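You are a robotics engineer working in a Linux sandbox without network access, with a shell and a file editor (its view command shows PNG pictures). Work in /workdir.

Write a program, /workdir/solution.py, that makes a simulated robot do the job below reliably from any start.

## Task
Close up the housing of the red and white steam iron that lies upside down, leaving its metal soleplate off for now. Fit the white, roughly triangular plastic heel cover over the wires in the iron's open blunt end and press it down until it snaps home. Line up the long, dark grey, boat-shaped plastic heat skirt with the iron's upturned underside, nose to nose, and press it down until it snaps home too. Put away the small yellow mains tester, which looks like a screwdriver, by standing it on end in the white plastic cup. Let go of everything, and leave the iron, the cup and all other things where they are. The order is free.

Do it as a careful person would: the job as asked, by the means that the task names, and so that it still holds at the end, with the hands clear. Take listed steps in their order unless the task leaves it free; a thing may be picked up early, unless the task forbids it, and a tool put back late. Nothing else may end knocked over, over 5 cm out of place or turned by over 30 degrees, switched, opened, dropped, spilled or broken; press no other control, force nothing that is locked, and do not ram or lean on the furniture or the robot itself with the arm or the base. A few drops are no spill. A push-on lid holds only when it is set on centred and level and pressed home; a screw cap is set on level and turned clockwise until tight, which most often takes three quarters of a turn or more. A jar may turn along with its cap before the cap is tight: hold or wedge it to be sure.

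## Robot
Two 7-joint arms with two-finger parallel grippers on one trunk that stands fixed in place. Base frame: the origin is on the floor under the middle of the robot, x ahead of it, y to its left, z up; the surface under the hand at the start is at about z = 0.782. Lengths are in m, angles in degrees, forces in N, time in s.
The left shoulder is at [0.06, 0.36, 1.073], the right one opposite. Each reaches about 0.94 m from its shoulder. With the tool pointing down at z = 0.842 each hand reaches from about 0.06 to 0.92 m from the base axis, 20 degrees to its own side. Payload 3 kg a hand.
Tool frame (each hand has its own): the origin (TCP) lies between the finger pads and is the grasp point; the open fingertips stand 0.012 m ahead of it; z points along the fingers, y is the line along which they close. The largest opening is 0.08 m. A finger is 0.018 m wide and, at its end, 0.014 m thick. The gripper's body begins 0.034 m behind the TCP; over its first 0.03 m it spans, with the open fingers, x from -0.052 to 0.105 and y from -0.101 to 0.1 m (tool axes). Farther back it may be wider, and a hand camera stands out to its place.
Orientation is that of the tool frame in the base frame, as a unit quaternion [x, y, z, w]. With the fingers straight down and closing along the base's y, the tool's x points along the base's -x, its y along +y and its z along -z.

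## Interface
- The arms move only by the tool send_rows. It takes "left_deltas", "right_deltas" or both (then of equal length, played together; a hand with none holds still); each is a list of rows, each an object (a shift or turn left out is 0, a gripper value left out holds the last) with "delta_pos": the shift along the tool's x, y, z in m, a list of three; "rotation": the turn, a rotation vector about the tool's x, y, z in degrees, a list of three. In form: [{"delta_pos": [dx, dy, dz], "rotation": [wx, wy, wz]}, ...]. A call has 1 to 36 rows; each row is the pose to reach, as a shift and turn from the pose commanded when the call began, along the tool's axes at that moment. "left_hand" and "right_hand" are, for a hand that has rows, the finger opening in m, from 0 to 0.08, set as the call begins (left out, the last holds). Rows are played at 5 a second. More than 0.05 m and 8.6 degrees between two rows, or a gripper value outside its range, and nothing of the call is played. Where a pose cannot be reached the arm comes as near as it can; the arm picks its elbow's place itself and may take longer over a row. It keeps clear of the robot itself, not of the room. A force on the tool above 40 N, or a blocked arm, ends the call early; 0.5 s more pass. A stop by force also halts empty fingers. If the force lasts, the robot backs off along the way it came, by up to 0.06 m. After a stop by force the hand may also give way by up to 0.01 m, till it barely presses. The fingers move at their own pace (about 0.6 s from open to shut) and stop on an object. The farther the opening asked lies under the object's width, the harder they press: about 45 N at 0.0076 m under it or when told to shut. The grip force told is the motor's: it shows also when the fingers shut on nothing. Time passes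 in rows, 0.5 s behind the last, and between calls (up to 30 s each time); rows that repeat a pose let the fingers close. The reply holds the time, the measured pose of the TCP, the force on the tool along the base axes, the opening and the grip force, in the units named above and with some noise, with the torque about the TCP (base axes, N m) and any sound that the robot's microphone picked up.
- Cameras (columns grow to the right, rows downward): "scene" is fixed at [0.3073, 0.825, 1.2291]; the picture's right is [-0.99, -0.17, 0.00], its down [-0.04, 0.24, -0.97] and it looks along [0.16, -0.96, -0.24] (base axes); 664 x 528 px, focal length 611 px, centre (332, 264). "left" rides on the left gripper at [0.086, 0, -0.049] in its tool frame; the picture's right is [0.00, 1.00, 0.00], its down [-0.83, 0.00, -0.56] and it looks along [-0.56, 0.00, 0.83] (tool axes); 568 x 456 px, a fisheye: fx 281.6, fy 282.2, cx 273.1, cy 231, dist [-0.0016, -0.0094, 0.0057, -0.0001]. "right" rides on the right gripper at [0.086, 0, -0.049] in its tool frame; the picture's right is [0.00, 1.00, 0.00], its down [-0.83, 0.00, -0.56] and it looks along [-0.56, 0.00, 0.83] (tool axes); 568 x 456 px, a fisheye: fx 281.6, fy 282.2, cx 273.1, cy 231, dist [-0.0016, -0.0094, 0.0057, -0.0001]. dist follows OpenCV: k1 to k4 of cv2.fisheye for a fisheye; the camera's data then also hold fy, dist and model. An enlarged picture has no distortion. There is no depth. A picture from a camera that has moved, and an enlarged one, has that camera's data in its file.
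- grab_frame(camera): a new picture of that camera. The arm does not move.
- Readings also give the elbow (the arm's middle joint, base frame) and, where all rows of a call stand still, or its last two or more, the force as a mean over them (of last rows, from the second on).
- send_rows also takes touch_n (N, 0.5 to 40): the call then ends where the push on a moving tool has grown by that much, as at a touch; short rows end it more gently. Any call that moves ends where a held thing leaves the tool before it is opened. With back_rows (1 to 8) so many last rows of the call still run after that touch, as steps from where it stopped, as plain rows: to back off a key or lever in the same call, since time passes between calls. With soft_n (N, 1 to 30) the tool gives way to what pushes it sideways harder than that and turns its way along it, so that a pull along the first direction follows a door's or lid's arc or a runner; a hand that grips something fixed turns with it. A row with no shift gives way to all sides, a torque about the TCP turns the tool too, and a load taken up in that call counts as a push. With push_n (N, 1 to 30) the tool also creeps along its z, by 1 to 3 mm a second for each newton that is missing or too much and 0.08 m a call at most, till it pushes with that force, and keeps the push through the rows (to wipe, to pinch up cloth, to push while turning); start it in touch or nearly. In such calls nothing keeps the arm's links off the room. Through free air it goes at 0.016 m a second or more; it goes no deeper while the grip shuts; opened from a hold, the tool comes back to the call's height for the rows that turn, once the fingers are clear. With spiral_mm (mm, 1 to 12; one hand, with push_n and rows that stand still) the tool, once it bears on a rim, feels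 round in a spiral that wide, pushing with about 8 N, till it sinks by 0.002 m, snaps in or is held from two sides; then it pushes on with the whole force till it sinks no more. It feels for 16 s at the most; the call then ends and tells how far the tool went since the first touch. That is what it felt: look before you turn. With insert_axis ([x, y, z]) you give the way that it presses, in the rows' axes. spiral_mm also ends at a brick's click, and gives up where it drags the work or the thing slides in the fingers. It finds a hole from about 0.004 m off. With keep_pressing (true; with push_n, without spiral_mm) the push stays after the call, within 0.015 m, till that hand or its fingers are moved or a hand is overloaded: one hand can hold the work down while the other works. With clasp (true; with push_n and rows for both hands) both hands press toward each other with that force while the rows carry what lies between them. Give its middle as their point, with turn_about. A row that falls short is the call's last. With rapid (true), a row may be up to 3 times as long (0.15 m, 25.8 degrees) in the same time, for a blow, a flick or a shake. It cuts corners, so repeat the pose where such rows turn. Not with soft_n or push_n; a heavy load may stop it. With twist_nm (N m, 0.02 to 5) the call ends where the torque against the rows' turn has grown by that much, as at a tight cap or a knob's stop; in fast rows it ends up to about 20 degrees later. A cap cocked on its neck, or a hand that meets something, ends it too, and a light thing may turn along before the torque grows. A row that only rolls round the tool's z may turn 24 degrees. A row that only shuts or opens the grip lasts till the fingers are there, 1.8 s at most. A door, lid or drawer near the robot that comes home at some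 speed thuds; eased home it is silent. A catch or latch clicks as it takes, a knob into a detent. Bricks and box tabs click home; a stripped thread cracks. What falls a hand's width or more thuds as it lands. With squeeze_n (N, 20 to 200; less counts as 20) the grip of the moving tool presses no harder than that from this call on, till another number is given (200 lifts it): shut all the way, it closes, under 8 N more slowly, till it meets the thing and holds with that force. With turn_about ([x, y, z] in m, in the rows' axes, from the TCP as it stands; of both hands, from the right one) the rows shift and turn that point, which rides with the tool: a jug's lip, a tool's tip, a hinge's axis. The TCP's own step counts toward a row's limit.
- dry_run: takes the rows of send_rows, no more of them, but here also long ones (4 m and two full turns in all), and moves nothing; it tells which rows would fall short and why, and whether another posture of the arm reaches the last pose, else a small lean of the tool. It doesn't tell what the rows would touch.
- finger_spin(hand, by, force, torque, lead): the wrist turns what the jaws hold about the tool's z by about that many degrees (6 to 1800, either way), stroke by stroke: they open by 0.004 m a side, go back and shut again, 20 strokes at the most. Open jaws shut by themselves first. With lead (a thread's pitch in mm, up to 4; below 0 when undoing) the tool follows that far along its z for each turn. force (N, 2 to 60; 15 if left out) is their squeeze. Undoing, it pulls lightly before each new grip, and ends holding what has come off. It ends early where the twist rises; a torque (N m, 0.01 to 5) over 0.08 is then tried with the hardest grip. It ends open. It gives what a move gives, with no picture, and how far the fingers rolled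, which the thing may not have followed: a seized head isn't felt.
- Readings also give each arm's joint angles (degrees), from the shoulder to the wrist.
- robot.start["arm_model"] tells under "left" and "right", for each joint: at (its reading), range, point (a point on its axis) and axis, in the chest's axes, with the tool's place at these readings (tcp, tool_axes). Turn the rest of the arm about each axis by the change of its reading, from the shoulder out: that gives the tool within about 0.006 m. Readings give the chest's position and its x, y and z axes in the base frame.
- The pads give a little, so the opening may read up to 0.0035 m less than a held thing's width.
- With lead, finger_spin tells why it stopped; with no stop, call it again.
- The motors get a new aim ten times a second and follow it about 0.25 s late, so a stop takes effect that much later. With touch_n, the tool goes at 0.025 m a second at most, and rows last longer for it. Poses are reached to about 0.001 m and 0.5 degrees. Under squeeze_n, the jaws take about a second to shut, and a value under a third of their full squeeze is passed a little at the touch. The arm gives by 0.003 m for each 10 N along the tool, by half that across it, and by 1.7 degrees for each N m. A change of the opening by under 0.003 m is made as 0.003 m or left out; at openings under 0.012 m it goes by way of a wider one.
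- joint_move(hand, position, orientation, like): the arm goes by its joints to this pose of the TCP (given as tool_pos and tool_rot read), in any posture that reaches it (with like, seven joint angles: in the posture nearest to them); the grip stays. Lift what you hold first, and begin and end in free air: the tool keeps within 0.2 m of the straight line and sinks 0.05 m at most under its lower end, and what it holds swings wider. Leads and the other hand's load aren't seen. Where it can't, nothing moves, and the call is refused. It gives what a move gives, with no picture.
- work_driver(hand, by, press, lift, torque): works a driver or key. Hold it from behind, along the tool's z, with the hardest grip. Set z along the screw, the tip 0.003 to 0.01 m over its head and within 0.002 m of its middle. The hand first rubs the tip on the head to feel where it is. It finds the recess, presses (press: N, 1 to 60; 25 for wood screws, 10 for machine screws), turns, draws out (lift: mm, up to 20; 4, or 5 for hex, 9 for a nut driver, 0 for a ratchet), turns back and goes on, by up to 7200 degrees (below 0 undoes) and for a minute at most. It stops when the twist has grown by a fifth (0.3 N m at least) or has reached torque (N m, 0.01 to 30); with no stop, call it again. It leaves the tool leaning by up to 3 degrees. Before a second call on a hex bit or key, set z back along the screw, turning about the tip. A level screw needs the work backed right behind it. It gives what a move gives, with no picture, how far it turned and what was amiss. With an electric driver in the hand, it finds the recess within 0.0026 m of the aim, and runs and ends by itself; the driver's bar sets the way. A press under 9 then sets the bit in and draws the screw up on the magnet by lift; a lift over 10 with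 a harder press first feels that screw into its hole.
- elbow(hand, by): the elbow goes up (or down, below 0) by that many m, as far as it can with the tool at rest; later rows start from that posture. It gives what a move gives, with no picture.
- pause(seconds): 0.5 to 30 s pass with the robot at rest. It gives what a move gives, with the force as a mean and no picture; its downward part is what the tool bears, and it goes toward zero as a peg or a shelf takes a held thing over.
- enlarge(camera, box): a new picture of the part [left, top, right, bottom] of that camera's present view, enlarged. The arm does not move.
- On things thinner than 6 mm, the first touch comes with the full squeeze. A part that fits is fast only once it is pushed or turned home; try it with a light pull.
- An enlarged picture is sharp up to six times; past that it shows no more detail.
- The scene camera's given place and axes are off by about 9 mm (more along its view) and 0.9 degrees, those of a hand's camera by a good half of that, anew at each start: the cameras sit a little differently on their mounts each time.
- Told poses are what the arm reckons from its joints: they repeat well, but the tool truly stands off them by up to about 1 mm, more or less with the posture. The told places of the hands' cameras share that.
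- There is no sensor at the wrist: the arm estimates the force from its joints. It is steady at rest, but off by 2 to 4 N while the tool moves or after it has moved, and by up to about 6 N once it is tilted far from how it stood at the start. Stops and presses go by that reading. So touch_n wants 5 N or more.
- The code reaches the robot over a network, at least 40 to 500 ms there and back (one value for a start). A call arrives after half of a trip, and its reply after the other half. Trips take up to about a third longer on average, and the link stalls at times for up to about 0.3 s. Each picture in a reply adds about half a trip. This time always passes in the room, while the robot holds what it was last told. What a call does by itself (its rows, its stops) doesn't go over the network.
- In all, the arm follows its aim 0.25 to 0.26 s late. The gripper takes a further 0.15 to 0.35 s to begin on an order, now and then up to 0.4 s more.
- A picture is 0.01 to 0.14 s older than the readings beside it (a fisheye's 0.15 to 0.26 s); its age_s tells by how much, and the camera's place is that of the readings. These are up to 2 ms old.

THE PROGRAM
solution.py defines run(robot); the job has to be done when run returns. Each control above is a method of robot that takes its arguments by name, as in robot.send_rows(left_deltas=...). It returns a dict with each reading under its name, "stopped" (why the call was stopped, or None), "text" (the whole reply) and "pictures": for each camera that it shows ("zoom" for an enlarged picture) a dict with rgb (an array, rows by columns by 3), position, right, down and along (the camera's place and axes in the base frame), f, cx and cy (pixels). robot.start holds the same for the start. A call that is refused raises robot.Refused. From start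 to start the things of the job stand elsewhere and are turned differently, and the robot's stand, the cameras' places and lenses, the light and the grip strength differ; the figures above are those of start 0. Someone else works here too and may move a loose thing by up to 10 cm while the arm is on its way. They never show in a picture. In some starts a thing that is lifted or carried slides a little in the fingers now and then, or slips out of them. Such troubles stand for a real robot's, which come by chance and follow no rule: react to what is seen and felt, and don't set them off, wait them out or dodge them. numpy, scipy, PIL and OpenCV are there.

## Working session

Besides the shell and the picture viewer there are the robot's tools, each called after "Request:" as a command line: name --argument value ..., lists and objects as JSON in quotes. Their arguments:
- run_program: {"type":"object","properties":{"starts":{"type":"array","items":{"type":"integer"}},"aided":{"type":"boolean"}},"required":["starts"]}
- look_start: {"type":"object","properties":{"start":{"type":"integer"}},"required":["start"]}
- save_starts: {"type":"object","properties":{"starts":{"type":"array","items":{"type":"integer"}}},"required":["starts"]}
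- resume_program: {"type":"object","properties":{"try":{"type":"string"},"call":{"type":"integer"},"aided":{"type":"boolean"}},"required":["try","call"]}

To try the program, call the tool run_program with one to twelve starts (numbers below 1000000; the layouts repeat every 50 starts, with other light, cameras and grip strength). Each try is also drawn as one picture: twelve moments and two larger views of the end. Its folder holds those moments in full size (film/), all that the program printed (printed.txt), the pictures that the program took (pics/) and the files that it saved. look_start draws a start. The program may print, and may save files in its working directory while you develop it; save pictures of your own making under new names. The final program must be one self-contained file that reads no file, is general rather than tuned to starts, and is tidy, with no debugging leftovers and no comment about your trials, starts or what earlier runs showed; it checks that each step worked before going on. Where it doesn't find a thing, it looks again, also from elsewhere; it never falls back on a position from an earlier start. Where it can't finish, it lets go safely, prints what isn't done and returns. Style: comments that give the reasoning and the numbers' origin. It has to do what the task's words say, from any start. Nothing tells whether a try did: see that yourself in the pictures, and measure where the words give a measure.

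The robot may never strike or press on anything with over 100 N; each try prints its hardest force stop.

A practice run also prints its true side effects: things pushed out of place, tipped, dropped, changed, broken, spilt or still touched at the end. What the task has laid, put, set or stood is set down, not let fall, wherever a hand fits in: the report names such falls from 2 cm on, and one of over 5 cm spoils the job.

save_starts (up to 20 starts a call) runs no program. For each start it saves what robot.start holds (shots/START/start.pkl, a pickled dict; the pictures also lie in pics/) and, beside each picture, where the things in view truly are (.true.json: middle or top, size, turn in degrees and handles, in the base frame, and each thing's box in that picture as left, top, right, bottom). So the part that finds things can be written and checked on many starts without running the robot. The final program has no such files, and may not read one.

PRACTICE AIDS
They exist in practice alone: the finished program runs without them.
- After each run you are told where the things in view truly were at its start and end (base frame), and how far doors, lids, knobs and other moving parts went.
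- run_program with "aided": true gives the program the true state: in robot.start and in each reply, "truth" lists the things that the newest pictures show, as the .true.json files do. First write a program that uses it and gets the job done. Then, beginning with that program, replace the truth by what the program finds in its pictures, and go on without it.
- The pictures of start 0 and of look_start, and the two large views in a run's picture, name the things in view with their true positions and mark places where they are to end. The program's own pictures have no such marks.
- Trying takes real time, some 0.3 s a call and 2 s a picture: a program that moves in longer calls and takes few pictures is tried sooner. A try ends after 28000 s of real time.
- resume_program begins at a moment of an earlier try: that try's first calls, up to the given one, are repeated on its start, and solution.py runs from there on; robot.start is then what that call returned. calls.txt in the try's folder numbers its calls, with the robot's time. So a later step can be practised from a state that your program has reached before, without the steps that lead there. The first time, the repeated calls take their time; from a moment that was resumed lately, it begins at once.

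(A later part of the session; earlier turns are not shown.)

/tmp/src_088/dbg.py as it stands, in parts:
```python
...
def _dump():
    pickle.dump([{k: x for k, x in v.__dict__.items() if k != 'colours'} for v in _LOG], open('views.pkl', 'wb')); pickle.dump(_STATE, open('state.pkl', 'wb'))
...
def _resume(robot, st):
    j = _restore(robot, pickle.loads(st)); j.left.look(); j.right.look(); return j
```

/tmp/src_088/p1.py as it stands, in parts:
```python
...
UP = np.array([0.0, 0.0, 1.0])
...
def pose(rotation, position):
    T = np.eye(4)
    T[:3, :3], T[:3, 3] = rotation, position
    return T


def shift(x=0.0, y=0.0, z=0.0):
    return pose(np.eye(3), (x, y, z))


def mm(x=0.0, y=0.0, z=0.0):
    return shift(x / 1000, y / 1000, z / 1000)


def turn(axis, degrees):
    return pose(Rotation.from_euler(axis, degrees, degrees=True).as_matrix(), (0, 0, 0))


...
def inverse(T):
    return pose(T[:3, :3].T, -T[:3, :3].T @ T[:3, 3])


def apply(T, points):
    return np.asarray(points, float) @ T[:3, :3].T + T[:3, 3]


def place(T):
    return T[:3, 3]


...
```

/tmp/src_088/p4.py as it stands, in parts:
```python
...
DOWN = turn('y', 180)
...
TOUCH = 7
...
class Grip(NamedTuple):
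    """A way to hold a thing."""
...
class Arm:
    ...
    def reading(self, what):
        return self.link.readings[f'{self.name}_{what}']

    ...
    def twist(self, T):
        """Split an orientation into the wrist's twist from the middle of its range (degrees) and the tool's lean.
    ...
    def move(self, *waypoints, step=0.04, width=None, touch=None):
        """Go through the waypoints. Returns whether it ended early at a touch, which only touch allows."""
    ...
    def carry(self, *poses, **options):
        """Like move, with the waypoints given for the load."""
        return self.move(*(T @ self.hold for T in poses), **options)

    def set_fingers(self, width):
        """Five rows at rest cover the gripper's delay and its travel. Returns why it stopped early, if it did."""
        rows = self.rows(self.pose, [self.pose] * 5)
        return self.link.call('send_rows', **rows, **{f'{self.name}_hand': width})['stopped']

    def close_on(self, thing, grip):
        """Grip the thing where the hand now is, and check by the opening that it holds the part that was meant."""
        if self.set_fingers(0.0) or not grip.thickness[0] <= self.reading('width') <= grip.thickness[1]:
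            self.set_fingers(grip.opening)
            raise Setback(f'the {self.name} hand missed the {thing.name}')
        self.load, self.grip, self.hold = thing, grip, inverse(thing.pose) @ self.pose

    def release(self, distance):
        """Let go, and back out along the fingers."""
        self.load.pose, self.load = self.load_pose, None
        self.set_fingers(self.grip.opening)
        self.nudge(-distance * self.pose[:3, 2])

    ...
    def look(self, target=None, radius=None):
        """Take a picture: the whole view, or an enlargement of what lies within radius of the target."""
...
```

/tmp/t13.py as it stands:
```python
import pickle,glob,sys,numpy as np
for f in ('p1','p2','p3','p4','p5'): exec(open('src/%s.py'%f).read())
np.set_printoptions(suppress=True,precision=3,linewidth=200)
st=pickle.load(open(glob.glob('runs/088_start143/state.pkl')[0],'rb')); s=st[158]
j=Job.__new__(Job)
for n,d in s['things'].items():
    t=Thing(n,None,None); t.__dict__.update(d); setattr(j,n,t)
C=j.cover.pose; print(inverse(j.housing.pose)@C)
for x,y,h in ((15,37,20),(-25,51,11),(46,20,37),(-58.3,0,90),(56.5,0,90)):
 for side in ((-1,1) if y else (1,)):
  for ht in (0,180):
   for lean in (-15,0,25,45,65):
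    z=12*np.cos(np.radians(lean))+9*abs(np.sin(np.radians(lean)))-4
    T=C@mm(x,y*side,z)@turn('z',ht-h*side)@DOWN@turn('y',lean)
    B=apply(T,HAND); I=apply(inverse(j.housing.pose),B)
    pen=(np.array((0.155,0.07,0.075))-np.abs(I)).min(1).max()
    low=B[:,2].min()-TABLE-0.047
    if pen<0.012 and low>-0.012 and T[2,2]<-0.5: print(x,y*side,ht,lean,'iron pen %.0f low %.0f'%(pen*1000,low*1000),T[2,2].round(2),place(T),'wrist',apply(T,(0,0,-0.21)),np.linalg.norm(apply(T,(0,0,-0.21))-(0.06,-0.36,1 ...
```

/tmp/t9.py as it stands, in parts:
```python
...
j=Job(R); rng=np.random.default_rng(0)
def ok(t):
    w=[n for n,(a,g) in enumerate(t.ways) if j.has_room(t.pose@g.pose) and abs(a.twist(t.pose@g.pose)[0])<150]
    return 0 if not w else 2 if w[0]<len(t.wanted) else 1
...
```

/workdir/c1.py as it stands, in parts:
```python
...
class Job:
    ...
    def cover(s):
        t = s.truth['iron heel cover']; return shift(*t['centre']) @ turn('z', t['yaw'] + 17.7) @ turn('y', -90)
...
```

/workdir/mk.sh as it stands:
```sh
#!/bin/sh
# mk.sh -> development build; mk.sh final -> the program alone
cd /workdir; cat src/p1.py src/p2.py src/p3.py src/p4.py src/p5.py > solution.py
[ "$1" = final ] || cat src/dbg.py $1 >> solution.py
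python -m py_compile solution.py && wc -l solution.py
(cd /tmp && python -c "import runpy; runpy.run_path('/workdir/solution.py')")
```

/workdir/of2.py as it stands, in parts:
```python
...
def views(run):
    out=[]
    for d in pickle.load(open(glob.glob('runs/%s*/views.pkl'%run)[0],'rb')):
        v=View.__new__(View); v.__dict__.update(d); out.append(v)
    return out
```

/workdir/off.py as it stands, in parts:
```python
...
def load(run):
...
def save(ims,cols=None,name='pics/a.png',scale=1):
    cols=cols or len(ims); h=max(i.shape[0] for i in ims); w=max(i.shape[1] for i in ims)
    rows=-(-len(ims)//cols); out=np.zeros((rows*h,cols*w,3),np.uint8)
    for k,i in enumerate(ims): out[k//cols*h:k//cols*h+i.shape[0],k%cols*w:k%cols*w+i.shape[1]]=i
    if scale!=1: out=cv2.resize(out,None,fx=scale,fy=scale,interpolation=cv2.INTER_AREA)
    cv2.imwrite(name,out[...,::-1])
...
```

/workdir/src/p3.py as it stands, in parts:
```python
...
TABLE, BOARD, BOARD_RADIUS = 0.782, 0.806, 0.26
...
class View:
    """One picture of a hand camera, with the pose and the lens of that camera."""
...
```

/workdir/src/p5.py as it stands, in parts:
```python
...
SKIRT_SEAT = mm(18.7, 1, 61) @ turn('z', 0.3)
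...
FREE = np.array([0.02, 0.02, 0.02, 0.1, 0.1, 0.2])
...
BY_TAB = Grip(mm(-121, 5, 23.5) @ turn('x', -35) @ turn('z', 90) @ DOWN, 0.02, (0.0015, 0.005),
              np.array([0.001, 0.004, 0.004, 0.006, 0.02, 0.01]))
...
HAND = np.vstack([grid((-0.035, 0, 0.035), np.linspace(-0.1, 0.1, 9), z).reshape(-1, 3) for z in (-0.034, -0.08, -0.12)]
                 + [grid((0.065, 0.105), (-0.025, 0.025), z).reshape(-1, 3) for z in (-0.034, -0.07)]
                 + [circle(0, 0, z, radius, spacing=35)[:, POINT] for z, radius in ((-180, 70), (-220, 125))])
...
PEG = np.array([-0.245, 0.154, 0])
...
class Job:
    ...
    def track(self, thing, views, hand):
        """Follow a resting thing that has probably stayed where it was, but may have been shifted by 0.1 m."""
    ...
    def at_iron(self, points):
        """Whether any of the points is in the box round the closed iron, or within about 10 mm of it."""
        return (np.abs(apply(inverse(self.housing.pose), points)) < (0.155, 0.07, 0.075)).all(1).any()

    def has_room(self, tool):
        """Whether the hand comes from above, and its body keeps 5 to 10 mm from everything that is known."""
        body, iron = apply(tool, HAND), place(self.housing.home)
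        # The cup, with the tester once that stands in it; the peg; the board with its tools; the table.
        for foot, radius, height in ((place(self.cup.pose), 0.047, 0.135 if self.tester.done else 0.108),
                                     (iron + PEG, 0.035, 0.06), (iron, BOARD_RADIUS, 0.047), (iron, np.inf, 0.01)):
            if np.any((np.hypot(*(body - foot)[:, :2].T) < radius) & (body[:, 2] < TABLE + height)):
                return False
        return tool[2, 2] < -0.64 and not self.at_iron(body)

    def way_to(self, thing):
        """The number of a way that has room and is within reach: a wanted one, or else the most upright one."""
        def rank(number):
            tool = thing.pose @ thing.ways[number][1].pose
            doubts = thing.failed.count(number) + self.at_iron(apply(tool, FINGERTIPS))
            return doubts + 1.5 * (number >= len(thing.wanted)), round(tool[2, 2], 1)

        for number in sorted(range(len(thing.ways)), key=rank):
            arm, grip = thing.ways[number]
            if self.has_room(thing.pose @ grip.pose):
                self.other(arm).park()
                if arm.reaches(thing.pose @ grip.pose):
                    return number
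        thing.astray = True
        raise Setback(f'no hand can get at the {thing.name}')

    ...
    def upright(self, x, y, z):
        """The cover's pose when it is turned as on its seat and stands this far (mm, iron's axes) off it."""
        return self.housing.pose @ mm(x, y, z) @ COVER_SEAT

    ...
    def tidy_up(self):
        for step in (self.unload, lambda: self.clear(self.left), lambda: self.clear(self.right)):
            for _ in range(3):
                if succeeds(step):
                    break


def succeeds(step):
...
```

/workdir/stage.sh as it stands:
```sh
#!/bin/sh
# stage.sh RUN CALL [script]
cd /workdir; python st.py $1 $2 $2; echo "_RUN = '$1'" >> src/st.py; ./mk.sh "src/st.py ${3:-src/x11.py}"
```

```bash
cd /workdir && python - <<'E'
s=open('src/p5.py').read()
old=s[s.index("        body, iron = apply(tool, HAND), place(self.housing.home)"):s.index("    def way_to(")]
new='''        body, iron = apply(tool, HAND), place(self.housing.home)
        cup, tall = place(self.cup.pose), 0.135 if self.tester.done else 0.108
        # The cup, with the tester once that stands in it; the peg; the board with its tools; the table.
        for foot, radius, height in ((cup, 0.047, tall), (iron + PEG, 0.035, 0.06), (iron, BOARD_RADIUS, 0.047),
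                                     (iron, np.inf, 0.01)):
            if np.any((np.hypot(*(body - foot)[:, :2].T) < radius) & (body[:, 2] < TABLE + height)):
                return False
        # The cup also stands under the forearm, whose end bulges out by 0.17 m from 0.15 m behind the fingers.
        x, y, z = apply(inverse(tool), cup + tall * UP)
        return tool[2, 2] < -0.64 and not self.at_iron(body) and (np.hypot(x, y) > 0.2 or z > -0.14)

'''
s=s.replace(old,new)
open('src/p5.py','w').write(s)
E
cat /tmp/t9.py; python /tmp/t9.py
```

```text
import json,glob,numpy as np
for f in ('p1','p2','p3','p4','p5'): exec(open('src/%s.py'%f).read())
L=[]
for s in range(50):
    d={}
    for f in glob.glob('shots/%d/**/*.true.json'%s,recursive=True):
        t=json.load(open(f)); t=t if isinstance(t,list) else t.get('things',t)
        for x in t: d[x['name']]=x
    L.append((np.array(d['plastic cup']['centre'][:2]),np.array(d['steam iron housing']['centre'][:2])-(.901,-.066)))
class R: start={'pictures':{}}
j=Job(R); rng=np.random.default_rng(0)
def ok(t):
    w=[n for n,(a,g) in enumerate(t.ways) if j.has_room(t.pose@g.pose) and abs(a.twist(t.pose@g.pose)[0])<150]
    return 0 if not w else 2 if w[0]<len(t.wanted) else 1
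for mode in ('moved','fell','cover moved','cover fell','cover fell down'):
    res=[]
    for k in range(600):
        cup,o=L[k%50]; j.cup.pose=shift(*cup,TABLE); j.housing.pose=j.housing.home=shift(.895+o[0],-.0635+o[1],.867)@turn('z',65.7)
        a=rng.uniform(0,7); r=rng.uniform(.03,.1); d=r*np.array([np.cos(a),np.sin(a)])
        if mode=='moved': t=j.tester; T=shift(*(.487,-.129)+o+d,.7885)@turn('z',180+rng.uniform(-30,30))
        elif mode=='fell': t=j.tester; u=rng.uniform(); T=shift(*((.487,-.129)+o)*u+(1-u)*cup+d*.7,.7885)@turn('z',rng.uniform(0,360))
        elif mode=='cover moved': t=j.cover; T=shift(*(.541,.1)+o+d,.789)@turn('z',-38+rng.uniform(-30,30))
        else: t=j.cover; T=shift(*np.array((.55,.05))+d,.789)@turn('z',rng.uniform(0,360))@turn('x',180*(mode[-4:]=='down'))
        P=apply(T,np.outer(np.linspace(-.066,.066,9),(1,0,0))) if t is j.tester else apply(T,FACE)
        if (np.hypot(*(P[:,:2]-cup).T)<.036).any() or (np.hypot(*(P-place(j.housing.pose))[:,:2].T)<.25).any(): continue
        t.pose=T; res.append(ok(t))
    print(mode,len(res),np.bincount(res,minlength=3)/len(res))
moved 584 [0.00342466 0.34760274 0.6489726 ]
fell 434 [0.0483871  0.59677419 0.35483871]
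cover moved 576 [0.         0.38888889 0.61111111]
cover fell 496 [0.         0.50604839 0.49395161]
cover fell down 490 [0.03265306 0.53469388 0.43265306]
```

```bash
cd /workdir && sed 's#src/%s.py#/tmp/src_088/%s.py#' /tmp/t9.py > /tmp/t9o.py && python /tmp/t9o.py; cat > /tmp/t14.py <<'E'
s=open('/tmp/t9.py').read(); exec(s[:s.index("for mode in")])
r=[]
for cup,o in L:
    j.cup.pose=shift(*cup,TABLE); j.housing.pose=j.housing.home=shift(.895+o[0],-.0635+o[1],.867)@turn('z',65.7)
    j.tester.done=False; j.tester.pose=shift(*(.487,-.129)+o,.7885)@turn('z',180); a=ok(j.tester); j.tester.done=True
    j.cover.pose=shift(*(.541,.1)+o,.789)@turn('z',-38); r.append((a,ok(j.cover),j.has_room(j.housing.pose@SKIRT_SEAT@BY_TAB.pose)))
print(np.unique(r,axis=0,return_counts=True)); print(np.round([c for c,o in L],2).tolist())
E
python /tmp/t14.py
```

```text
moved 584 [0.00342466 0.34760274 0.6489726 ]
fell 434 [0.0483871  0.59677419 0.35483871]
cover moved 576 [0.00173611 0.38715278 0.61111111]
cover fell 496 [0.00201613 0.50403226 0.49395161]
cover fell down 490 [0.03265306 0.53469388 0.43265306]
(array([[2, 2, 1]]), array([50]))
[[0.36, 0.02], [0.38, 0.06], [0.32, 0.03], [0.35, -0.1], [0.35, -0.05], [0.32, -0.08], [0.32, 0.03], [0.39, -0.1], [0.3, 0.04], [0.29, -0.0], [0.38, -0.04], [0.36, 0.03], [0.36, -0.09], [0.39, -0.04], [0.33, -0.09], [0.32, 0.01], [0.38, -0.05], [0.33, -0.07], [0.32, -0.04], [0.33, -0.01], [0.41, -0.02], [0.39, -0.05], [0.33, -0.03], [0.38, 0.08], [0.29, -0.11], [0.38, -0.03], [0.3, -0.05], [0.36, 0.01], [0.32, -0.06], [0.38, 0.07], [0.38, -0.05], [0.3, -0.09], [0.35, 0.02], [0.37, -0.03], [0.38, -0.04], [0.42, -0.01], [0.43, 0.01], [0.33, -0.15], [0.33, -0.16], [0.3, -0.06], [0.31, 0.02], [0.34, -0.04], [0.27, -0.05], [0.34, -0.06], [0.3, -0.05],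 [0.33, -0.15], [0.32, -0.09], [0.35, -0.09], [0.35, -0.0], [0.42, 0.01]]
```

```bash
cd /workdir && cat > src/x12.py <<'E'
def run(robot):
  try:
    j = _resume(robot, _ST); left, right = j.left, j.right
    j.before_cover = []
    for d in [d for d in pickle.load(open('/workdir/runs/%s/views.pkl' % _RUN, 'rb')) if d['tag'] == 'look_round'][:4]:
        v = View.__new__(View); v.__dict__.update(d); j.before_cover.append(v)
    j.housing.home = j.housing.pose
    right.carry(*[j.upright(*p) for p in _AT], step=0.01)
    j.cover.pose, j.cover.astray, right.load = right.load_pose, True, None
    right.set_fingers(0.018); right.move(*[right.pose] * 5)
    for _ in range(6):
        j.tidy_up()
        if j.cover.done: break
        succeeds(j.fit_cover)
    j.tidy_up(); print('done', j.cover.done)
  finally: _dump()
E
cat > fall.sh <<'E'
#!/bin/sh
cd /workdir; python st.py $1 $2 $2; echo "_RUN = '$1'; _AT = $3" >> src/st.py; ./mk.sh "src/st.py src/x12.py"
E
chmod +x fall.sh; ./fall.sh 088_start146 120 "[(-9,0,28),(-8,0,15)]"
```

```text
1511 solution.py
```

Request:
resume_program --try "088_start146" --call 120

```text
start 146: the program ran to its end; ended at 404 s after 83 calls; force stops 0; side effects: none; picture: runs/093_start146/film.png
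truly, at the start (base frame, m): steam iron housing middle [0.901, -0.066, 0.867], turned 66.0 degrees; yellow mains tester middle [0.486, -0.13, 0.788], turned -90.0 degrees; plastic cup middle [0.321, -0.088, 0.83], turned 5.0 degrees; iron heel cover middle [0.541, 0.099, 0.789], turned -56.0 degrees; large fibre router front antenna middle [0.814, 0.371, 0.838], turned to 4.4 degrees (shut 4.0, open 95.0); bit case lid middle [0.779, 0.1, 0.819], turned to -0.0 degrees (shut 0.0, open 165.0); red steam seal middle [0.733, 0.062, 0.809], turned -90.0 degrees; screwdriver bit case middle [0.776, 0.108, 0.81], turned -63.0 degrees; large fibre router middle [0.885, 0.296, 0.831], turned -40.0 degrees
truly, at the end (base frame, m): steam iron housing middle [0.904, -0.064, 0.867], turned 65.0 degrees; yellow mains tester middle [0.334, -0.076, 0.848], turned 60.0 degrees; plastic cup middle [0.321, -0.088, 0.83], turned 5.0 degrees; black rag middle [0.676, -0.425, 0.798], its own corners [[0.662, -0.26, 0.785], [0.586, -0.575, 0.785], [0.706, -0.574, 0.785], [0.776, -0.282, 0.809]], 56% lying open; fan motor shaft middle [0.789, -0.644, 0.913], turned to -0.0 degrees (shut 0.0, open 360.0); large fibre router front antenna middle [0.814, 0.371, 0.838], turned to 4.4 degrees (shut 4.0, open 95.0); white fan capacitor middle [0.809, -0.455, 0.818], turned -36.0 degrees; steel spring clip middle [0.793, -0.41, 0.808], turned -148.0 degrees; pliers handle middle [0.822, -0.365, 0.812], turned to 0.0 degrees (shut 0.0, open 32.0); red pliers middle [0.837, -0.377, 0.813], turned 38.0 degrees; iron heel cover middle [0.836, -0.194, 0.869], turned 65.0 degrees; small screw middle [0.838, -0.464, 0.809], turned -170.0 degrees
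truly, parts that move: large fibre router front antenna turns from 4 (shut) to 95 (open) degrees: 4.4 at the start, 4.4 to 4.4 on the way, 4.4 at the end; bit case lid turns from 0 (shut) to 165 (open) degrees: -0 at the start, -0 to -0 on the way, -0 at the end; brass terminal screw turns from 0 (shut) to 1080 (open) degrees: 360 at the start, 360 to 360 on the way, 360 at the end; steel terminal screw turns from 0 (shut) to 1080 (open) degrees: 0 at the start, 0 to 0 on the way, 0 at the end; large fibre router back antenna turns from 18 (shut) to 95 (open) degrees: 17.7 at the start, 17.7 to 17.7 on the way, 17.7 at the end; skirt's neutral contact slides from 0 (shut) to 2 (open) mm: -0 at the start, -0 to -0 on the way, -0 at the end; skirt's live contact slides from 0 (shut) to 2 (open) mm: -0 at the start, -0 to -0 on the way, -0 at the end; iron thermostat dial turns from 0 (shut) to 240 (open) degrees: 0 at the start, 0 to 0 on the way, 0 at the end
done True
```

```bash
cd /workdir && grep -v " dry " $(ls -d runs/*/ | tail -1)trace.txt | cut -c1-170; ./fall.sh 088_start146 120 "[(-15,0,32)]"
```

```text
  2 252.5 hold [-0.3  0.  -0.3 -0.1 -0.4  0.1] []
 18 282.4 spot_fallen True [ 790.3 -257.2  829.6   82.1    1. ] [-0.08 -0.05  1.  ] True [0.66, 0.66, 0.66, 0.66, 0.66, 0.66, 0.66, 0.65] 
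 27 294.2 way_to right [3] -1.0
 33 306.8 close_on right heel cover 0.004 [3]
 39 318.3 touch stopped in row 7 (right hand): [0.5804, -0.0396, 0.8029] [-0.4, -1.1, -0.1] 8
 43 327.6 way_to left [2] -1.0
 45 332.3 track heel cover [540.4 -40.1 790.6 -68.2   1. ] [0.61, 0.99, 0.93]
 47 334.0 track heel cover [541.4 -40.2 789.3 -68.1   1. ] [0.91, 0.83]
 49 340.1 close_on left heel cover 0.0043 [2]
 53 351.1 see_in_hand left heel cover [ 2.6  0.2 -3.   1.5 -3.9  0.3] [0.89, 0.66]
 55 356.5 close_on right heel cover 0.0146 [1]
 61 369.6 see_in_hand right heel cover [ 0.5  0.2 -1.  -0.1  0.4  0.1] [0.73]
 63 373.9 track iron [895.  -63.5 864.9  64.8   1. ] [0.83]
 66 376.8 track iron [896.4 -63.4 865.6  64.9   1. ] [0.71]
 66 376.8 hold [ 5.4  0.2 -1.2 -0.2  0.3  0.1] [0.84]
 76 389.4 ! ['heard: snap']
 77 390.6 press_home True [-2.0, 0.9, -0.1]
1511 solution.py
```

Request:
resume_program --try "088_start146" --call 120

```text
start 146: the program ran to its end; ended at 468 s after 104 calls; force stops 0; side effects: none; picture: runs/094_start146/film.png
truly, at the start (base frame, m): steam iron housing middle [0.901, -0.066, 0.867], turned 66.0 degrees; yellow mains tester middle [0.486, -0.13, 0.788], turned -90.0 degrees; plastic cup middle [0.321, -0.088, 0.83], turned 5.0 degrees; iron heel cover middle [0.541, 0.099, 0.789], turned -56.0 degrees; large fibre router front antenna middle [0.814, 0.371, 0.838], turned to 4.4 degrees (shut 4.0, open 95.0); bit case lid middle [0.779, 0.1, 0.819], turned to -0.0 degrees (shut 0.0, open 165.0); red steam seal middle [0.733, 0.062, 0.809], turned -90.0 degrees; screwdriver bit case middle [0.776, 0.108, 0.81], turned -63.0 degrees; large fibre router middle [0.885, 0.296, 0.831], turned -40.0 degrees
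truly, at the end (base frame, m): steam iron housing middle [0.903, -0.064, 0.867], turned 65.0 degrees; yellow mains tester middle [0.334, -0.076, 0.848], turned 60.0 degrees; plastic cup middle [0.321, -0.088, 0.83], turned 5.0 degrees; black rag middle [0.676, -0.425, 0.799], its own corners [[0.662, -0.26, 0.785], [0.586, -0.575, 0.785], [0.706, -0.574, 0.785], [0.779, -0.282, 0.809]], 56% lying open; fan motor shaft middle [0.789, -0.644, 0.913], turned to -0.0 degrees (shut 0.0, open 360.0); large fibre router front antenna middle [0.814, 0.371, 0.838], turned to 4.4 degrees (shut 4.0, open 95.0); white fan capacitor middle [0.809, -0.455, 0.818], turned -36.0 degrees; steel spring clip middle [0.793, -0.41, 0.808], turned -148.0 degrees; small screw middle [0.776, -0.327, 0.809], turned -140.0 degrees; pliers handle middle [0.822, -0.365, 0.812], turned to 0.0 degrees (shut 0.0, open 32.0); red pliers middle [0.837, -0.377, 0.813], turned 38.0 degrees; iron heel cover middle [0.836, -0.195, 0.869], turned 65.0 degrees; small screw middle [0.838, -0.464, 0.809], turned -170.0 degrees
truly, parts that move: large fibre router front antenna turns from 4 (shut) to 95 (open) degrees: 4.4 at the start, 4.4 to 4.4 on the way, 4.4 at the end; bit case lid turns from 0 (shut) to 165 (open) degrees: -0 at the start, -0 to -0 on the way, -0 at the end; skirt's neutral contact slides from 0 (shut) to 2 (open) mm: -0 at the start, -0 to -0 on the way, -0 at the end; skirt's live contact slides from 0 (shut) to 2 (open) mm: -0 at the start, -0 to -0 on the way, -0 at the end; steel terminal screw turns from 0 (shut) to 1080 (open) degrees: 0 at the start, 0 to 0 on the way, 0 at the end; brass terminal screw turns from 0 (shut) to 1080 (open) degrees: 360 at the start, 360 to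 360 on the way, 360 at the end; iron thermostat dial turns from 0 (shut) to 240 (open) degrees: 0 at the start, 0 to 0 on the way, 0 at the end; fan motor shaft turns from 0 (shut) to 360 (open) degrees: -0 at the start, -0 to -0 on the way, -0 at the end
Setback: the heel cover slipped out of the left hand.
done True
```

```bash
cd /workdir && grep -v " dry " $(ls -d runs/*/ | tail -1)trace.txt | cut -c1-170
```

```text
  2 252.5 hold [-0.3  0.  -0.3 -0.1 -0.4  0.1] []
 18 281.4 spot_fallen True [ 785.9 -180.7  857.6  -24.7    0. ] [-0.51 -0.86  0.01] True [0.56, 0.58, 0.58, 0.58, 0.58, 0.58, 0.58, 0.0, 0.57] 
 20 292.6 way_to left [144] -0.95
 26 306.1 close_on left heel cover 0.0146 [144]
 41 335.8 spot_fallen True [533.2  99.2 789.  -45.    1. ] [ 0.03 -0.02  1.  ] False [0.62, 0.57, 0.64, 0.64, 0.64, 0.64, 0.64, 0.64, 0.67] 
 43 346.4 way_to left [2] -1.0
 45 351.1 track heel cover [532.2  99.5 789.9 -45.5   1. ] [0.97, 0.92]
 47 352.8 track heel cover [533.1  99.5 789.3 -45.4   1. ] [0.92, 0.86]
 49 359.0 close_on left heel cover 0.004 [2]
 50 362.2 ! ['stopped in row 14 (left hand): the held thing left the tool; the commanded pose is now the measured one']
 50 362.2 SETBACK the heel cover slipped out of the left hand
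 60 379.9 spot_fallen True [546.5  37.4 789.   -6.5   1. ] [ 0.02 -0.03  1.  ] False [0.9, 0.66, 0.7, 0.7, 0.7, 0.7, 0.7, 0.7, 0.56] 
 62 391.0 way_to left [2] -1.0
 64 395.7 track heel cover [546.3  37.3 790.3  -6.6   1. ] [0.98, 0.94]
 66 397.4 track heel cover [547.   37.3 789.6  -6.5   1. ] [0.93, 0.87]
 68 403.4 close_on left heel cover 0.0043 [2]
 72 413.4 see_in_hand left heel cover [ 1.8 -0.3 -1.1  0.5 -0.6 -2.1] [0.92, 0.68]
 74 418.6 close_on right heel cover 0.0146 [1]
 80 432.1 see_in_hand right heel cover [-0.1 -0.5 -0.2 -0.2 -0.4  0.1] [0.75]
 82 436.4 track iron [895.  -63.3 864.8  64.7   1. ] [0.83]
 85 439.3 track iron [895.9 -63.7 866.2  65.1   1. ] [0.73]
 85 439.3 hold [ 4.6 -0.6 -0.4 -0.2 -0.5  0.1] [0.62]
 97 453.9 ! ['heard: snap']
 98 455.1 press_home True [-1.6, 1.8, 0.1]
```

```bash
cd /workdir && grep -H " hold " runs/088_start1{39,41,45,47}/trace.txt; grep -H "spot iron" runs/088_start1{39,41,45,47}/trace.txt | cut -c1-110;  cat > last.sh <<'E'
#!/bin/sh
cd /workdir; grep -v " dry \| track \| hold " $(ls -d runs/*/ | tail -1)trace.txt | sed 's/\[0\.[0-9, .]*, \(0\.[0-9]*, 0\.[0-9]*\)\]/[\1]/' | cut -c1-150
E
chmod +x last.sh; ./fall.sh 088_start143 120 "[(-9,0,28),(-8,0,14)]"
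```

```text
runs/088_start139/trace.txt:120 270.0 hold [ 1.5 -0.1  0.3 -0.2 -0.8 -0.4] [0.83]
runs/088_start141/trace.txt:120 259.7 hold [-0.3 -0.  -0.7  0.   0.1  0. ] [0.77]
runs/088_start145/trace.txt:122 265.8 hold [ 0.7  0.7 -0.5 -0.  -0.1  0.1] [0.68]
runs/088_start147/trace.txt:124 265.9 hold [ 1.2  0.1 -0.7 -0.3  0.3  0.1] [0.84]
runs/088_start139/trace.txt: 26  46.7 spot iron True [895.5 -63.  866.4  65.8   1. ] [0.15, 0.68]
runs/088_start141/trace.txt: 26  44.3 spot iron True [ 894.1 -113.1  866.    66.     1. ] [0.21, 0.71]
runs/088_start145/trace.txt: 26  44.5 spot iron True [ 945.4 -113.8  865.7   65.8    1. ] [0.16, 0.59]
runs/088_start147/trace.txt: 26  44.1 spot iron True [895.5 -63.9 866.9  65.9   1. ] [0.17, 0.71]
1511 solution.py
```

Request:
resume_program --try "088_start143" --call 120

```text
start 143: the program crashed; ended at 283 s after 3 calls; force stops 0; side effects: heel cover is still touched; picture: runs/095_start143/film.png
truly, at the start (base frame, m): steam iron housing middle [0.901, -0.016, 0.867], turned 66.0 degrees; yellow mains tester middle [0.486, -0.08, 0.788], turned -90.0 degrees; plastic cup middle [0.341, -0.058, 0.83], turned -125.0 degrees; black rag middle [0.676, -0.375, 0.799], its own corners [[0.662, -0.21, 0.785], [0.586, -0.525, 0.785], [0.706, -0.524, 0.785], [0.779, -0.232, 0.809]], 56% lying open; iron heel cover middle [0.541, 0.149, 0.789], turned -56.0 degrees; steel spring clip middle [0.793, -0.36, 0.808], turned -148.0 degrees; white fan capacitor middle [0.809, -0.405, 0.818], turned -36.0 degrees; pliers handle middle [0.822, -0.315, 0.812], turned to 0.0 degrees (shut 0.0, open 32.0); fan motor shaft middle [0.789, -0.594, 0.913], turned to -0.0 degrees (shut 0.0, open 360.0); red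 pliers middle [0.837, -0.327, 0.813], turned 38.0 degrees; fan canopy middle [0.877, -0.401, 0.841], turned -162.0 degrees; red steam seal middle [0.733, 0.112, 0.809], turned -90.0 degrees; bit case lid middle [0.779, 0.15, 0.819], turned to -0.0 degrees (shut 0.0, open 165.0); iron soleplate middle [0.713, -0.085, 0.815], turned 147.0 degrees; screwdriver bit case middle [0.776, 0.158, 0.81], turned -63.0 degrees; large fibre router front antenna middle [0.814, 0.421, 0.838], turned to 4.4 degrees (shut 4.0, open 95.0)
truly, at the end (base frame, m): steam iron housing middle [0.902, -0.016, 0.867], turned 66.0 degrees; yellow mains tester middle [0.355, -0.048, 0.848], turned 60.0 degrees; plastic cup middle [0.341, -0.058, 0.83], turned -125.0 degrees; iron heel cover middle [0.833, -0.156, 0.868], turned 66.0 degrees; skirt's neutral contact middle [0.849, -0.07, 0.933], slid to -0.0 (shut 0.0, open 0.002); skirt's live contact middle [0.885, -0.086, 0.933], slid to -0.0 (shut 0.0, open 0.002); brass terminal screw middle [0.789, -0.11, 0.823], turned to 360.0 degrees (shut 0.0, open 1080.0); long red screwdriver middle [0.783, -0.189, 0.816], turned -87.0 degrees; steel terminal screw middle [0.767, -0.143, 0.823], turned to 0.0 degrees (shut 0.0, open 1080.0); iron thermostat dial middle [0.886, -0.036, 0.868], turned to 0.0 degrees (shut 0.0, open 240.0); iron heat skirt middle [0.904, 0.004, 0.941], turned 66.0 degrees; green screwdriver middle [0.851, -0.225, 0.821], turned -80.0 degrees; bit case lid middle [0.779, 0.15, 0.819], turned to -0.0 degrees (shut 0.0, open 165.0); red steam seal middle [0.733, 0.112, 0.809], turned -90.0 degrees; size six star driver bit middle [0.787, 0.149, 0.813], turned -63.0 degrees; size five star driver bit middle [0.782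, 0.159, 0.813], turned -63.0 degrees
truly, parts that move: pliers handle turns from 0 (shut) to 32 (open) degrees: 0 at the start, 0 to 0 on the way, 0 at the end; fan motor shaft turns from 0 (shut) to 360 (open) degrees: -0 at the start, -0 to -0 on the way, -0 at the end; bit case lid turns from 0 (shut) to 165 (open) degrees: -0 at the start, -0 to -0 on the way, -0 at the end; large fibre router front antenna turns from 4 (shut) to 95 (open) degrees: 4.4 at the start, 4.4 to 4.4 on the way, 4.4 at the end; large fibre router back antenna turns from 18 (shut) to 95 (open) degrees: 17.7 at the start, 17.7 to 17.7 on the way, 17.7 at the end; round modem antenna turns from 85 (shut) to 95 (open) degrees: 85.1 at the start, 85.1 to 85.1 on the way, 85.1 at the end; old switch rocker turns from -9 (shut) to 9 (open) degrees: -9 at the start, -9 to -9 on the way, -9 at the end; skirt's neutral contact slides from 0 (shut) to 2 (open) mm: -0 at the start, -0 to -0 on the way, -0 at the end
Traceback (most recent call last):
  File "solution.py", line 1503, in run
    right.carry(*[j.upright(*p) for p in _AT], step=0.01)
    ~~~~~~~~~~~^^^^^^^^^^^^^^^^^^^^^^^^^^^^^^^^^^^^^^^^^^
  File "solution.py", line 1490, in _ca
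    return _carry(self, *a, **k)
  File "solution.py", line 724, in carry
    return self.move(*(T @ self.hold for T in poses), **options)
           ~~~~~~~~~^^^^^^^^^^^^^^^^^^^^^^^^^^^^^^^^^^^^^^^^^^^^
  File "solution.py", line 682, in move
    if stopped := self.send(start, part, width, touch):
                  ~~~~~~~~~^^^^^^^^^^^^^^^^^^^^^^^^^^^
  File "solution.py", line 668, in send
    arm.check_load()
    ~~~~~~~~~~~~~~^^
  File "solution.py", line 675, in check_load
    raise Setback(f'the {thing.name} slipped out of the {self.name} hand')
<run_path>.Setback: the heel cover slipped out of the right hand
```

```bash
cd /workdir && ./last.sh; ./fall.sh 088_start143 120 "[(-9,0,28)]"
```

```text
  3 282.7 ! ['stopped in row 6 (right hand): the held thing left the tool; the commanded pose is now the measured one']
  3 282.7 SETBACK the heel cover slipped out of the right hand
1511 solution.py
```

Request:
resume_program --try "088_start143" --call 120

```text
start 143: the program ran to its end; ended at 467 s after 67 calls; force stops 0; side effects: none; picture: runs/096_start143/film.png
truly, at the start (base frame, m): steam iron housing middle [0.901, -0.016, 0.867], turned 66.0 degrees; yellow mains tester middle [0.486, -0.08, 0.788], turned -90.0 degrees; plastic cup middle [0.341, -0.058, 0.83], turned -125.0 degrees; black rag middle [0.676, -0.375, 0.799], its own corners [[0.662, -0.21, 0.785], [0.586, -0.525, 0.785], [0.706, -0.524, 0.785], [0.779, -0.232, 0.809]], 56% lying open; iron heel cover middle [0.541, 0.149, 0.789], turned -56.0 degrees; steel spring clip middle [0.793, -0.36, 0.808], turned -148.0 degrees; white fan capacitor middle [0.809, -0.405, 0.818], turned -36.0 degrees; pliers handle middle [0.822, -0.315, 0.812], turned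 to 0.0 degrees (shut 0.0, open 32.0); fan motor shaft middle [0.789, -0.594, 0.913], turned to -0.0 degrees (shut 0.0, open 360.0); red pliers middle [0.837, -0.327, 0.813], turned 38.0 degrees; fan canopy middle [0.877, -0.401, 0.841], turned -162.0 degrees; red steam seal middle [0.733, 0.112, 0.809], turned -90.0 degrees; bit case lid middle [0.779, 0.15, 0.819], turned to -0.0 degrees (shut 0.0, open 165.0); iron soleplate middle [0.713, -0.085, 0.815], turned 147.0 degrees; screwdriver bit case middle [0.776, 0.158, 0.81], turned -63.0 degrees; large fibre router front antenna middle [0.814, 0.421, 0.838], turned to 4.4 degrees (shut 4.0, open 95.0)
truly, at the end (base frame, m): steam iron housing middle [0.902, -0.016, 0.867], turned 66.0 degrees; yellow mains tester middle [0.355, -0.048, 0.848], turned 60.0 degrees; plastic cup middle [0.341, -0.058, 0.83], turned -125.0 degrees; black rag middle [0.676, -0.375, 0.799], its own corners [[0.662, -0.21, 0.785], [0.586, -0.525, 0.785], [0.706, -0.524, 0.785], [0.779, -0.232, 0.809]], 56% lying open; fan motor shaft middle [0.789, -0.594, 0.913], turned to -0.0 degrees (shut 0.0, open 360.0); large fibre router front antenna middle [0.814, 0.421, 0.838], turned to 4.4 degrees (shut 4.0, open 95.0); white fan capacitor middle [0.809, -0.405, 0.818], turned -36.0 degrees; steel spring clip middle [0.793, -0.36, 0.808], turned -148.0 degrees; ceiling fan motor middle [0.789, -0.594, 0.823], turned -90.0 degrees; pliers handle middle [0.822, -0.315, 0.812], turned to 0.0 degrees (shut 0.0, open 32.0); small screw middle [0.838, -0.414, 0.809], turned -170.0 degrees
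truly, parts that move: pliers handle turns from 0 (shut) to 32 (open) degrees: 0 at the start, 0 to 0 on the way, 0 at the end; fan motor shaft turns from 0 (shut) to 360 (open) degrees: -0 at the start, -0 to -0 on the way, -0 at the end; bit case lid turns from 0 (shut) to 165 (open) degrees: -0 at the start, -0 to -0 on the way, -0 at the end; large fibre router front antenna turns from 4 (shut) to 95 (open) degrees: 4.4 at the start, 4.4 to 4.4 on the way, 4.4 at the end; skirt's neutral contact slides from 0 (shut) to 2 (open) mm: -0 at the start, -0 to -0 on the way, -0 at the end; skirt's live contact slides from 0 (shut) to 2 (open) mm: -0 at the start, -0 to -0 on the way, -0 at the end; steel terminal screw turns from 0 (shut) to 1080 (open) degrees: 0 at the start, 0 to 0 on the way, 0 at the end; brass terminal screw turns from 0 (shut) to 1080 (open) degrees: 360 at the start, 360 to 360 on the way, 360 at the end
Setback: no hand can get at the heel cover.
Setback: no hand can get at the heel cover.
Setback: no hand can get at the heel cover.
Setback: no hand can get at the heel cover.
Setback: no hand can get at the heel cover.
Setback: no hand can get at the heel cover.
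done False
```

```bash
cd /workdir && ./last.sh
```

```text
 17 312.9 spot_fallen True [ 902.2 -181.7  835.1  177.2    0.9] [-0.04  0.33  0.94] True [0.55, 0.49] 
 20 325.5 SETBACK no hand can get at the heel cover
 28 340.4 spot_fallen True [ 901.5 -182.   834.   177.1    0.9] [-0.06  0.33  0.94] True [0.56, 0.51] 
 28 340.4 SETBACK no hand can get at the heel cover
 37 368.2 spot_fallen True [ 904.  -180.4  831.7  177.5    0.9] [-0.06  0.32  0.95] True [0.54, 0.5] 
 37 368.2 SETBACK no hand can get at the heel cover
 46 396.4 spot_fallen True [ 901.1 -181.7  834.1  177.1    0.9] [-0.06  0.33  0.94] True [0.56, 0.49] 
 46 396.4 SETBACK no hand can get at the heel cover
 55 425.6 spot_fallen True [ 904.4 -180.6  831.5  177.5    0.9] [-0.07  0.32  0.95] True [0.55, 0.49] 
 55 425.6 SETBACK no hand can get at the heel cover
 64 453.1 spot_fallen True [ 901.5 -181.7  835.2  177.     0.9] [-0.05  0.33  0.94] True [0.56, 0.52] 
 67 465.9 SETBACK no hand can get at the heel cover
```

```bash
cd /workdir && sed -i "s#runs/088_start143/state.pkl#runs/%s/state.pkl'%sys.argv[1]+'#; s#s=st\[158\]#s=st[int(sys.argv[2])]#" /tmp/t13.py && sed -i "s/if pen<0.012 and low>-0.012 and T\[2,2\]<-0.5/if pen<0.03 and low>-0.015 and T[2,2]<-0.4/; s/(-15,0,25,45,65)/(-15,0,25,45,65,75)/" /tmp/t13.py && python /tmp/t13.py 096_start143 30; grep " dry " runs/096_start143/trace.txt | head -3 | cut -c1-200; python - <<'E'
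from PIL import Image
import glob
fs=sorted(glob.glob('/workdir/runs/096_start143/pics/*right.png'))[1:5]
W=Image.new('RGB',(568*3,456))
for i,f in enumerate(fs[:3]): W.paste(Image.open(f).convert('RGB'),(568*i,0))
W.save('/tmp/v.png')
E
```

```text
[[-0.369 -0.886  0.282 -0.15 ]
 [ 0.928 -0.33   0.175 -0.074]
 [-0.062  0.326  0.943 -0.033]
 [ 0.     0.     0.     1.   ]]
15 37 180 25 iron pen 24 low 20 -0.93 [ 0.884 -0.213  0.855] wrist [ 0.957 -0.182  1.05 ] 0.915 False
15 37 180 45 iron pen 13 low 5 -0.79 [ 0.884 -0.212  0.856] wrist [ 1.013 -0.218  1.021] 0.965 False
15 37 180 65 iron pen 8 low -13 -0.55 [ 0.884 -0.213  0.854] wrist [ 1.054 -0.254  0.97 ] 1.005 False
-25 51 0 -15 iron pen 4 low 29 -0.94 [ 0.923 -0.228  0.862] wrist [ 0.967 -0.172  1.059] 0.926 False
-25 51 0 0 iron pen 20 low 27 -0.94 [ 0.923 -0.229  0.86 ] wrist [ 0.914 -0.158  1.058] 0.878 False
-25 51 180 0 iron pen 20 low 27 -0.94 [ 0.923 -0.229  0.86 ] wrist [ 0.914 -0.158  1.058] 0.878 False
-25 51 180 25 iron pen 6 low 23 -0.91 [ 0.922 -0.228  0.863] wrist [ 1.    -0.184  1.053] 0.957 False
-25 51 180 45 iron pen 1 low 8 -0.75 [ 0.922 -0.228  0.863] wrist [ 1.06  -0.212  1.021] 1.012 False
-25 51 180 65 iron pen -12 low -10 -0.51 [ 0.923 -0.228  0.861] wrist [ 1.103 -0.242  0.968] 1.055 False
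46 20 180 45 iron pen 28 low 8 -0.84 [ 0.854 -0.195  0.848] wrist [ 0.96  -0.235  1.025] 0.91 False
46 20 180 65 iron pen 16 low -10 -0.62 [ 0.854 -0.195  0.847] wrist [ 0.994 -0.281  0.977] 0.942 False
-58.3 0 0 -15 iron pen 29 low 43 -1.0 [ 0.959 -0.182  0.847] wrist [ 0.947 -0.165  1.056] 0.908 False
-58.3 0 180 25 iron pen 27 low 43 -0.99 [ 0.959 -0.181  0.848] wrist [ 0.945 -0.201  1.056] 0.9 False
-58.3 0 180 45 iron pen 16 low 28 -0.9 [ 0.959 -0.181  0.848] wrist [ 0.943 -0.271  1.037] 0.888 False
-58.3 0 180 65 iron pen 0 low 10 -0.7 [ 0.959 -0.182  0.846] wrist [ 0.943 -0.331  0.993] 0.887 False
-58.3 0 180 75 iron pen -8 low 0 -0.56 [ 0.959 -0.182  0.845] wrist [ 0.943 -0.355  0.963] 0.89 False
56.5 0 180 65 iron pen 14 low 3 -0.7 [ 0.845 -0.176  0.839] wrist [ 0.828 -0.325  0.986] 0.774 False
56.5 0 180 75 iron pen 2 low -7 -0.56 [ 0.845 -0.177  0.838] wrist [ 0.829 -0.349  0.956] 0.778 False
 19 325.5 dry left hand would fall short: row 5, 6, 7, 8, 9, 10, 11 (row 5: the arm is stretched; short by 0.042 m and 3.0 degrees; no clear posture reaches the last pose from here)
 20 325.5 dry right hand would fall short: row 8, 9, 10, 11, 12, 13, 14, 15 (row 8: the arm is stretched; short by 0.035 m and 8.0 degrees; no clear posture reaches the last pose from here)
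 66 465.9 dry left hand would fall short: row 5, 6, 7, 8, 9, 10, 11 (row 5: the arm is stretched; short by 0.041 m and 3.0 degrees; no clear posture reaches the last pose from here)
```

View /tmp/v.png

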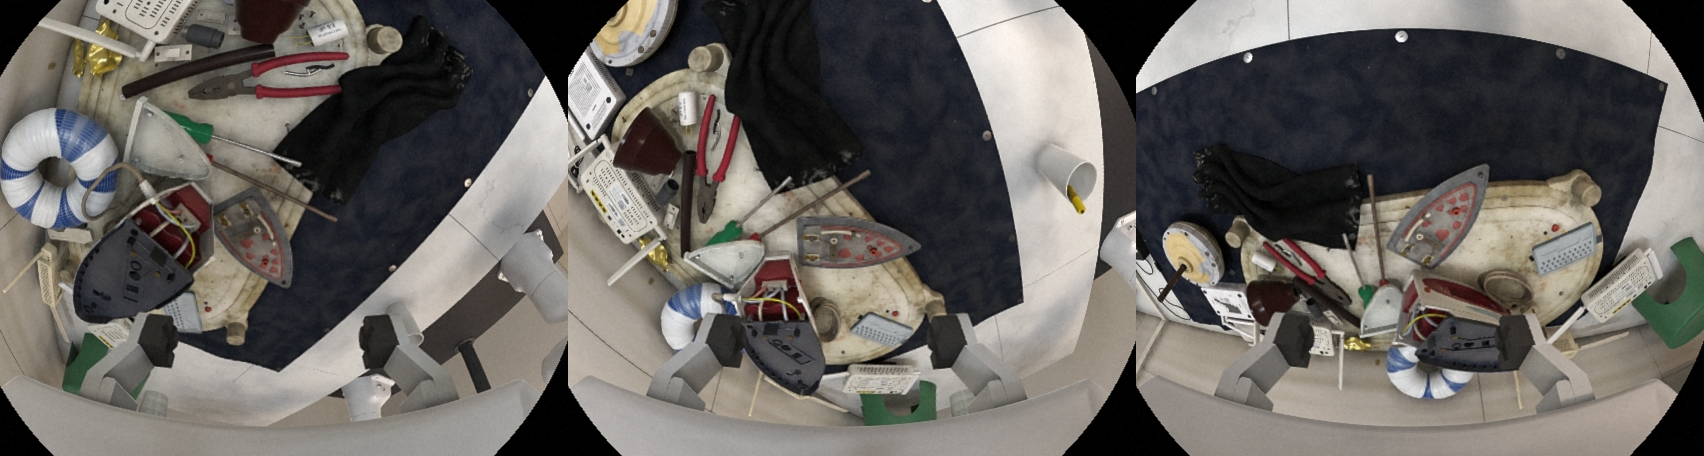

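```bash
cd /workdir && cat > src/x13.py <<'E'
def run(robot):
  try:
    j = _resume(robot, _ST); left, right = j.left, j.right
    j.housing.home = j.housing.pose
    for heading, lean, z in ((20, 0, 9), (80, 0, 9), (80, 45, 12), (140, 45, 12)):
        g = Grip(mm(18.7, 0, z) @ turn('z', heading) @ DOWN @ turn('y', lean), 0.018, (0.004, 0.012), FREE)
        goal = j.cover.pose @ g.pose
        print(heading, lean, j.has_room(goal), left.twist(goal)[0])
        if not j.has_room(goal): continue
        left.move(shift(z=0.04) @ goal, width=0.018)
        print('touch', left.move(goal @ shift(z=-0.03), goal, step=0.003, touch=TOUCH), (place(left.pose) - place(goal)) * 1000)
        if succeeds(lambda: left.close_on(j.cover, g)):
            print('width', left.reading('width'))
            left.move(shift(z=0.04) @ goal, step=0.01); left.look(); print(left.reading('width'))
            left.move(shift(z=0.001) @ goal, step=0.01); left.release(0.03)
        left.move(shift(z=0.05) @ goal)
        j.track(j.cover, [left.look()], 'left')
  except Setback as e: print(e)
  finally: _dump()
E
./stage.sh 088_start146 101 src/x13.py
```

```text
1514 solution.py
```

Request:
resume_program --try "088_start146" --call 101

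```text
start 146: the program ran to its end; ended at 246 s after 20 calls; force stops 0; side effects: none; picture: runs/097_start146/film.png
truly, at the start (base frame, m): steam iron housing middle [0.901, -0.066, 0.867], turned 66.0 degrees; yellow mains tester middle [0.486, -0.13, 0.788], turned -90.0 degrees; plastic cup middle [0.321, -0.088, 0.83], turned 5.0 degrees; iron heel cover middle [0.541, 0.099, 0.789], turned -56.0 degrees; large fibre router front antenna middle [0.814, 0.371, 0.838], turned to 4.4 degrees (shut 4.0, open 95.0); bit case lid middle [0.779, 0.1, 0.819], turned to -0.0 degrees (shut 0.0, open 165.0); red steam seal middle [0.733, 0.062, 0.809], turned -90.0 degrees; screwdriver bit case middle [0.776, 0.108, 0.81], turned -63.0 degrees; large fibre router middle [0.885, 0.296, 0.831], turned -40.0 degrees
truly, at the end (base frame, m): steam iron housing middle [0.902, -0.066, 0.867], turned 65.0 degrees; yellow mains tester middle [0.334, -0.076, 0.848], turned 60.0 degrees; plastic cup middle [0.321, -0.088, 0.83], turned 5.0 degrees; iron heel cover middle [0.541, 0.099, 0.789], turned -56.0 degrees; red steam seal middle [0.733, 0.062, 0.809], turned -90.0 degrees; small screw middle [0.744, 0.046, 0.809], turned 120.0 degrees; size one star driver bit middle [0.761, 0.149, 0.813], turned -63.0 degrees; size two star driver bit middle [0.766, 0.139, 0.813], turned -63.0 degrees; size three star driver bit middle [0.771, 0.129, 0.813], turned -63.0 degrees; bit case lid middle [0.779, 0.1, 0.819], turned to -0.0 degrees (shut 0.0, open 165.0); size four star driver bit middle [0.776, 0.119, 0.813], turned -63.0 degrees; screwdriver bit case middle [0.776, 0.108, 0.81], turned -63.0 degrees; size one cross driver bit middle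 [0.773, 0.149, 0.813], turned -63.0 degrees; size five star driver bit middle [0.782, 0.109, 0.813], turned -63.0 degrees; size two cross driver bit middle [0.778, 0.139, 0.813], turned -63.0 degrees; size three cross driver bit middle [0.783, 0.129, 0.813], turned -63.0 degrees
truly, parts that move: large fibre router front antenna turns from 4 (shut) to 95 (open) degrees: 4.4 at the start, 4.4 to 4.4 on the way, 4.4 at the end; bit case lid turns from 0 (shut) to 165 (open) degrees: -0 at the start, -0 to -0 on the way, -0 at the end; fan motor shaft turns from 0 (shut) to 360 (open) degrees: -0 at the start, -0 to -0 on the way, -0 at the end; pliers handle turns from 0 (shut) to 32 (open) degrees: 0 at the start, 0 to 0 on the way, 0 at the end; large fibre router back antenna turns from 18 (shut) to 95 (open) degrees: 17.7 at the start, 17.7 to 17.7 on the way, 17.7 at the end; round modem antenna turns from 85 (shut) to 95 (open) degrees: 85.1 at the start, 85.1 to 85.1 on the way, 85.1 at the end; old switch rocker turns from -9 (shut) to 9 (open) degrees: -9 at the start, -9 to -9 on the way, -9 at the end
20 0 True 46.062915407863386
touch False [ 0.04 -0.32  1.05]
Setback: the left hand missed the heel cover.
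80 0 True 105.8833208863428
touch False [0.3  0.72 0.56]
Setback: the left hand missed the heel cover.
80 45 False 106.3206841835729
140 45 True 166.35223436453543
touch False [0.12 0.01 0.37]
Setback: the left hand missed the heel cover.
```

```bash
cd /workdir && grep close_on runs/097_start146/joints.txt | cut -c1-120
```

```text
5 left [ -2  33  29 122 -30  32  31] [554.9  88.4 800.7] [0.2, 1.2, 1.2] 0.0 ['succeeds', '<lambda>', 'g', 'close_on', '
6 left [ -2  34  29 122 -30  32  31] [554.9  88.4 800.3] [0.2, 0.0, 0.2] 0.018 ['succeeds', '<lambda>', 'g', 'close_on',
11 left [  8  31  19 122 -19  29  84] [555.9  89.1 799.1] [2.3, -1.4, -0.8] 0.0 ['succeeds', '<lambda>', 'g', 'close_on'
12 left [  8  31  19 122 -19  29  84] [555.9  89.1 799.1] [2.0, -1.4, -0.8] 0.018 ['succeeds', '<lambda>', 'g', 'close_o
17 left [-36  54  59 133  29  -3  76] [555.5  88.5 802.2] [0.3, -1.3, -1.9] 0.0 ['succeeds', '<lambda>', 'g', 'close_on'
18 left [-36  54  59 133  29  -3  76] [555.5  88.5 802.1] [0.3, -1.5, -2.0] 0.018 ['succeeds', '<lambda>', 'g', 'close_o
```

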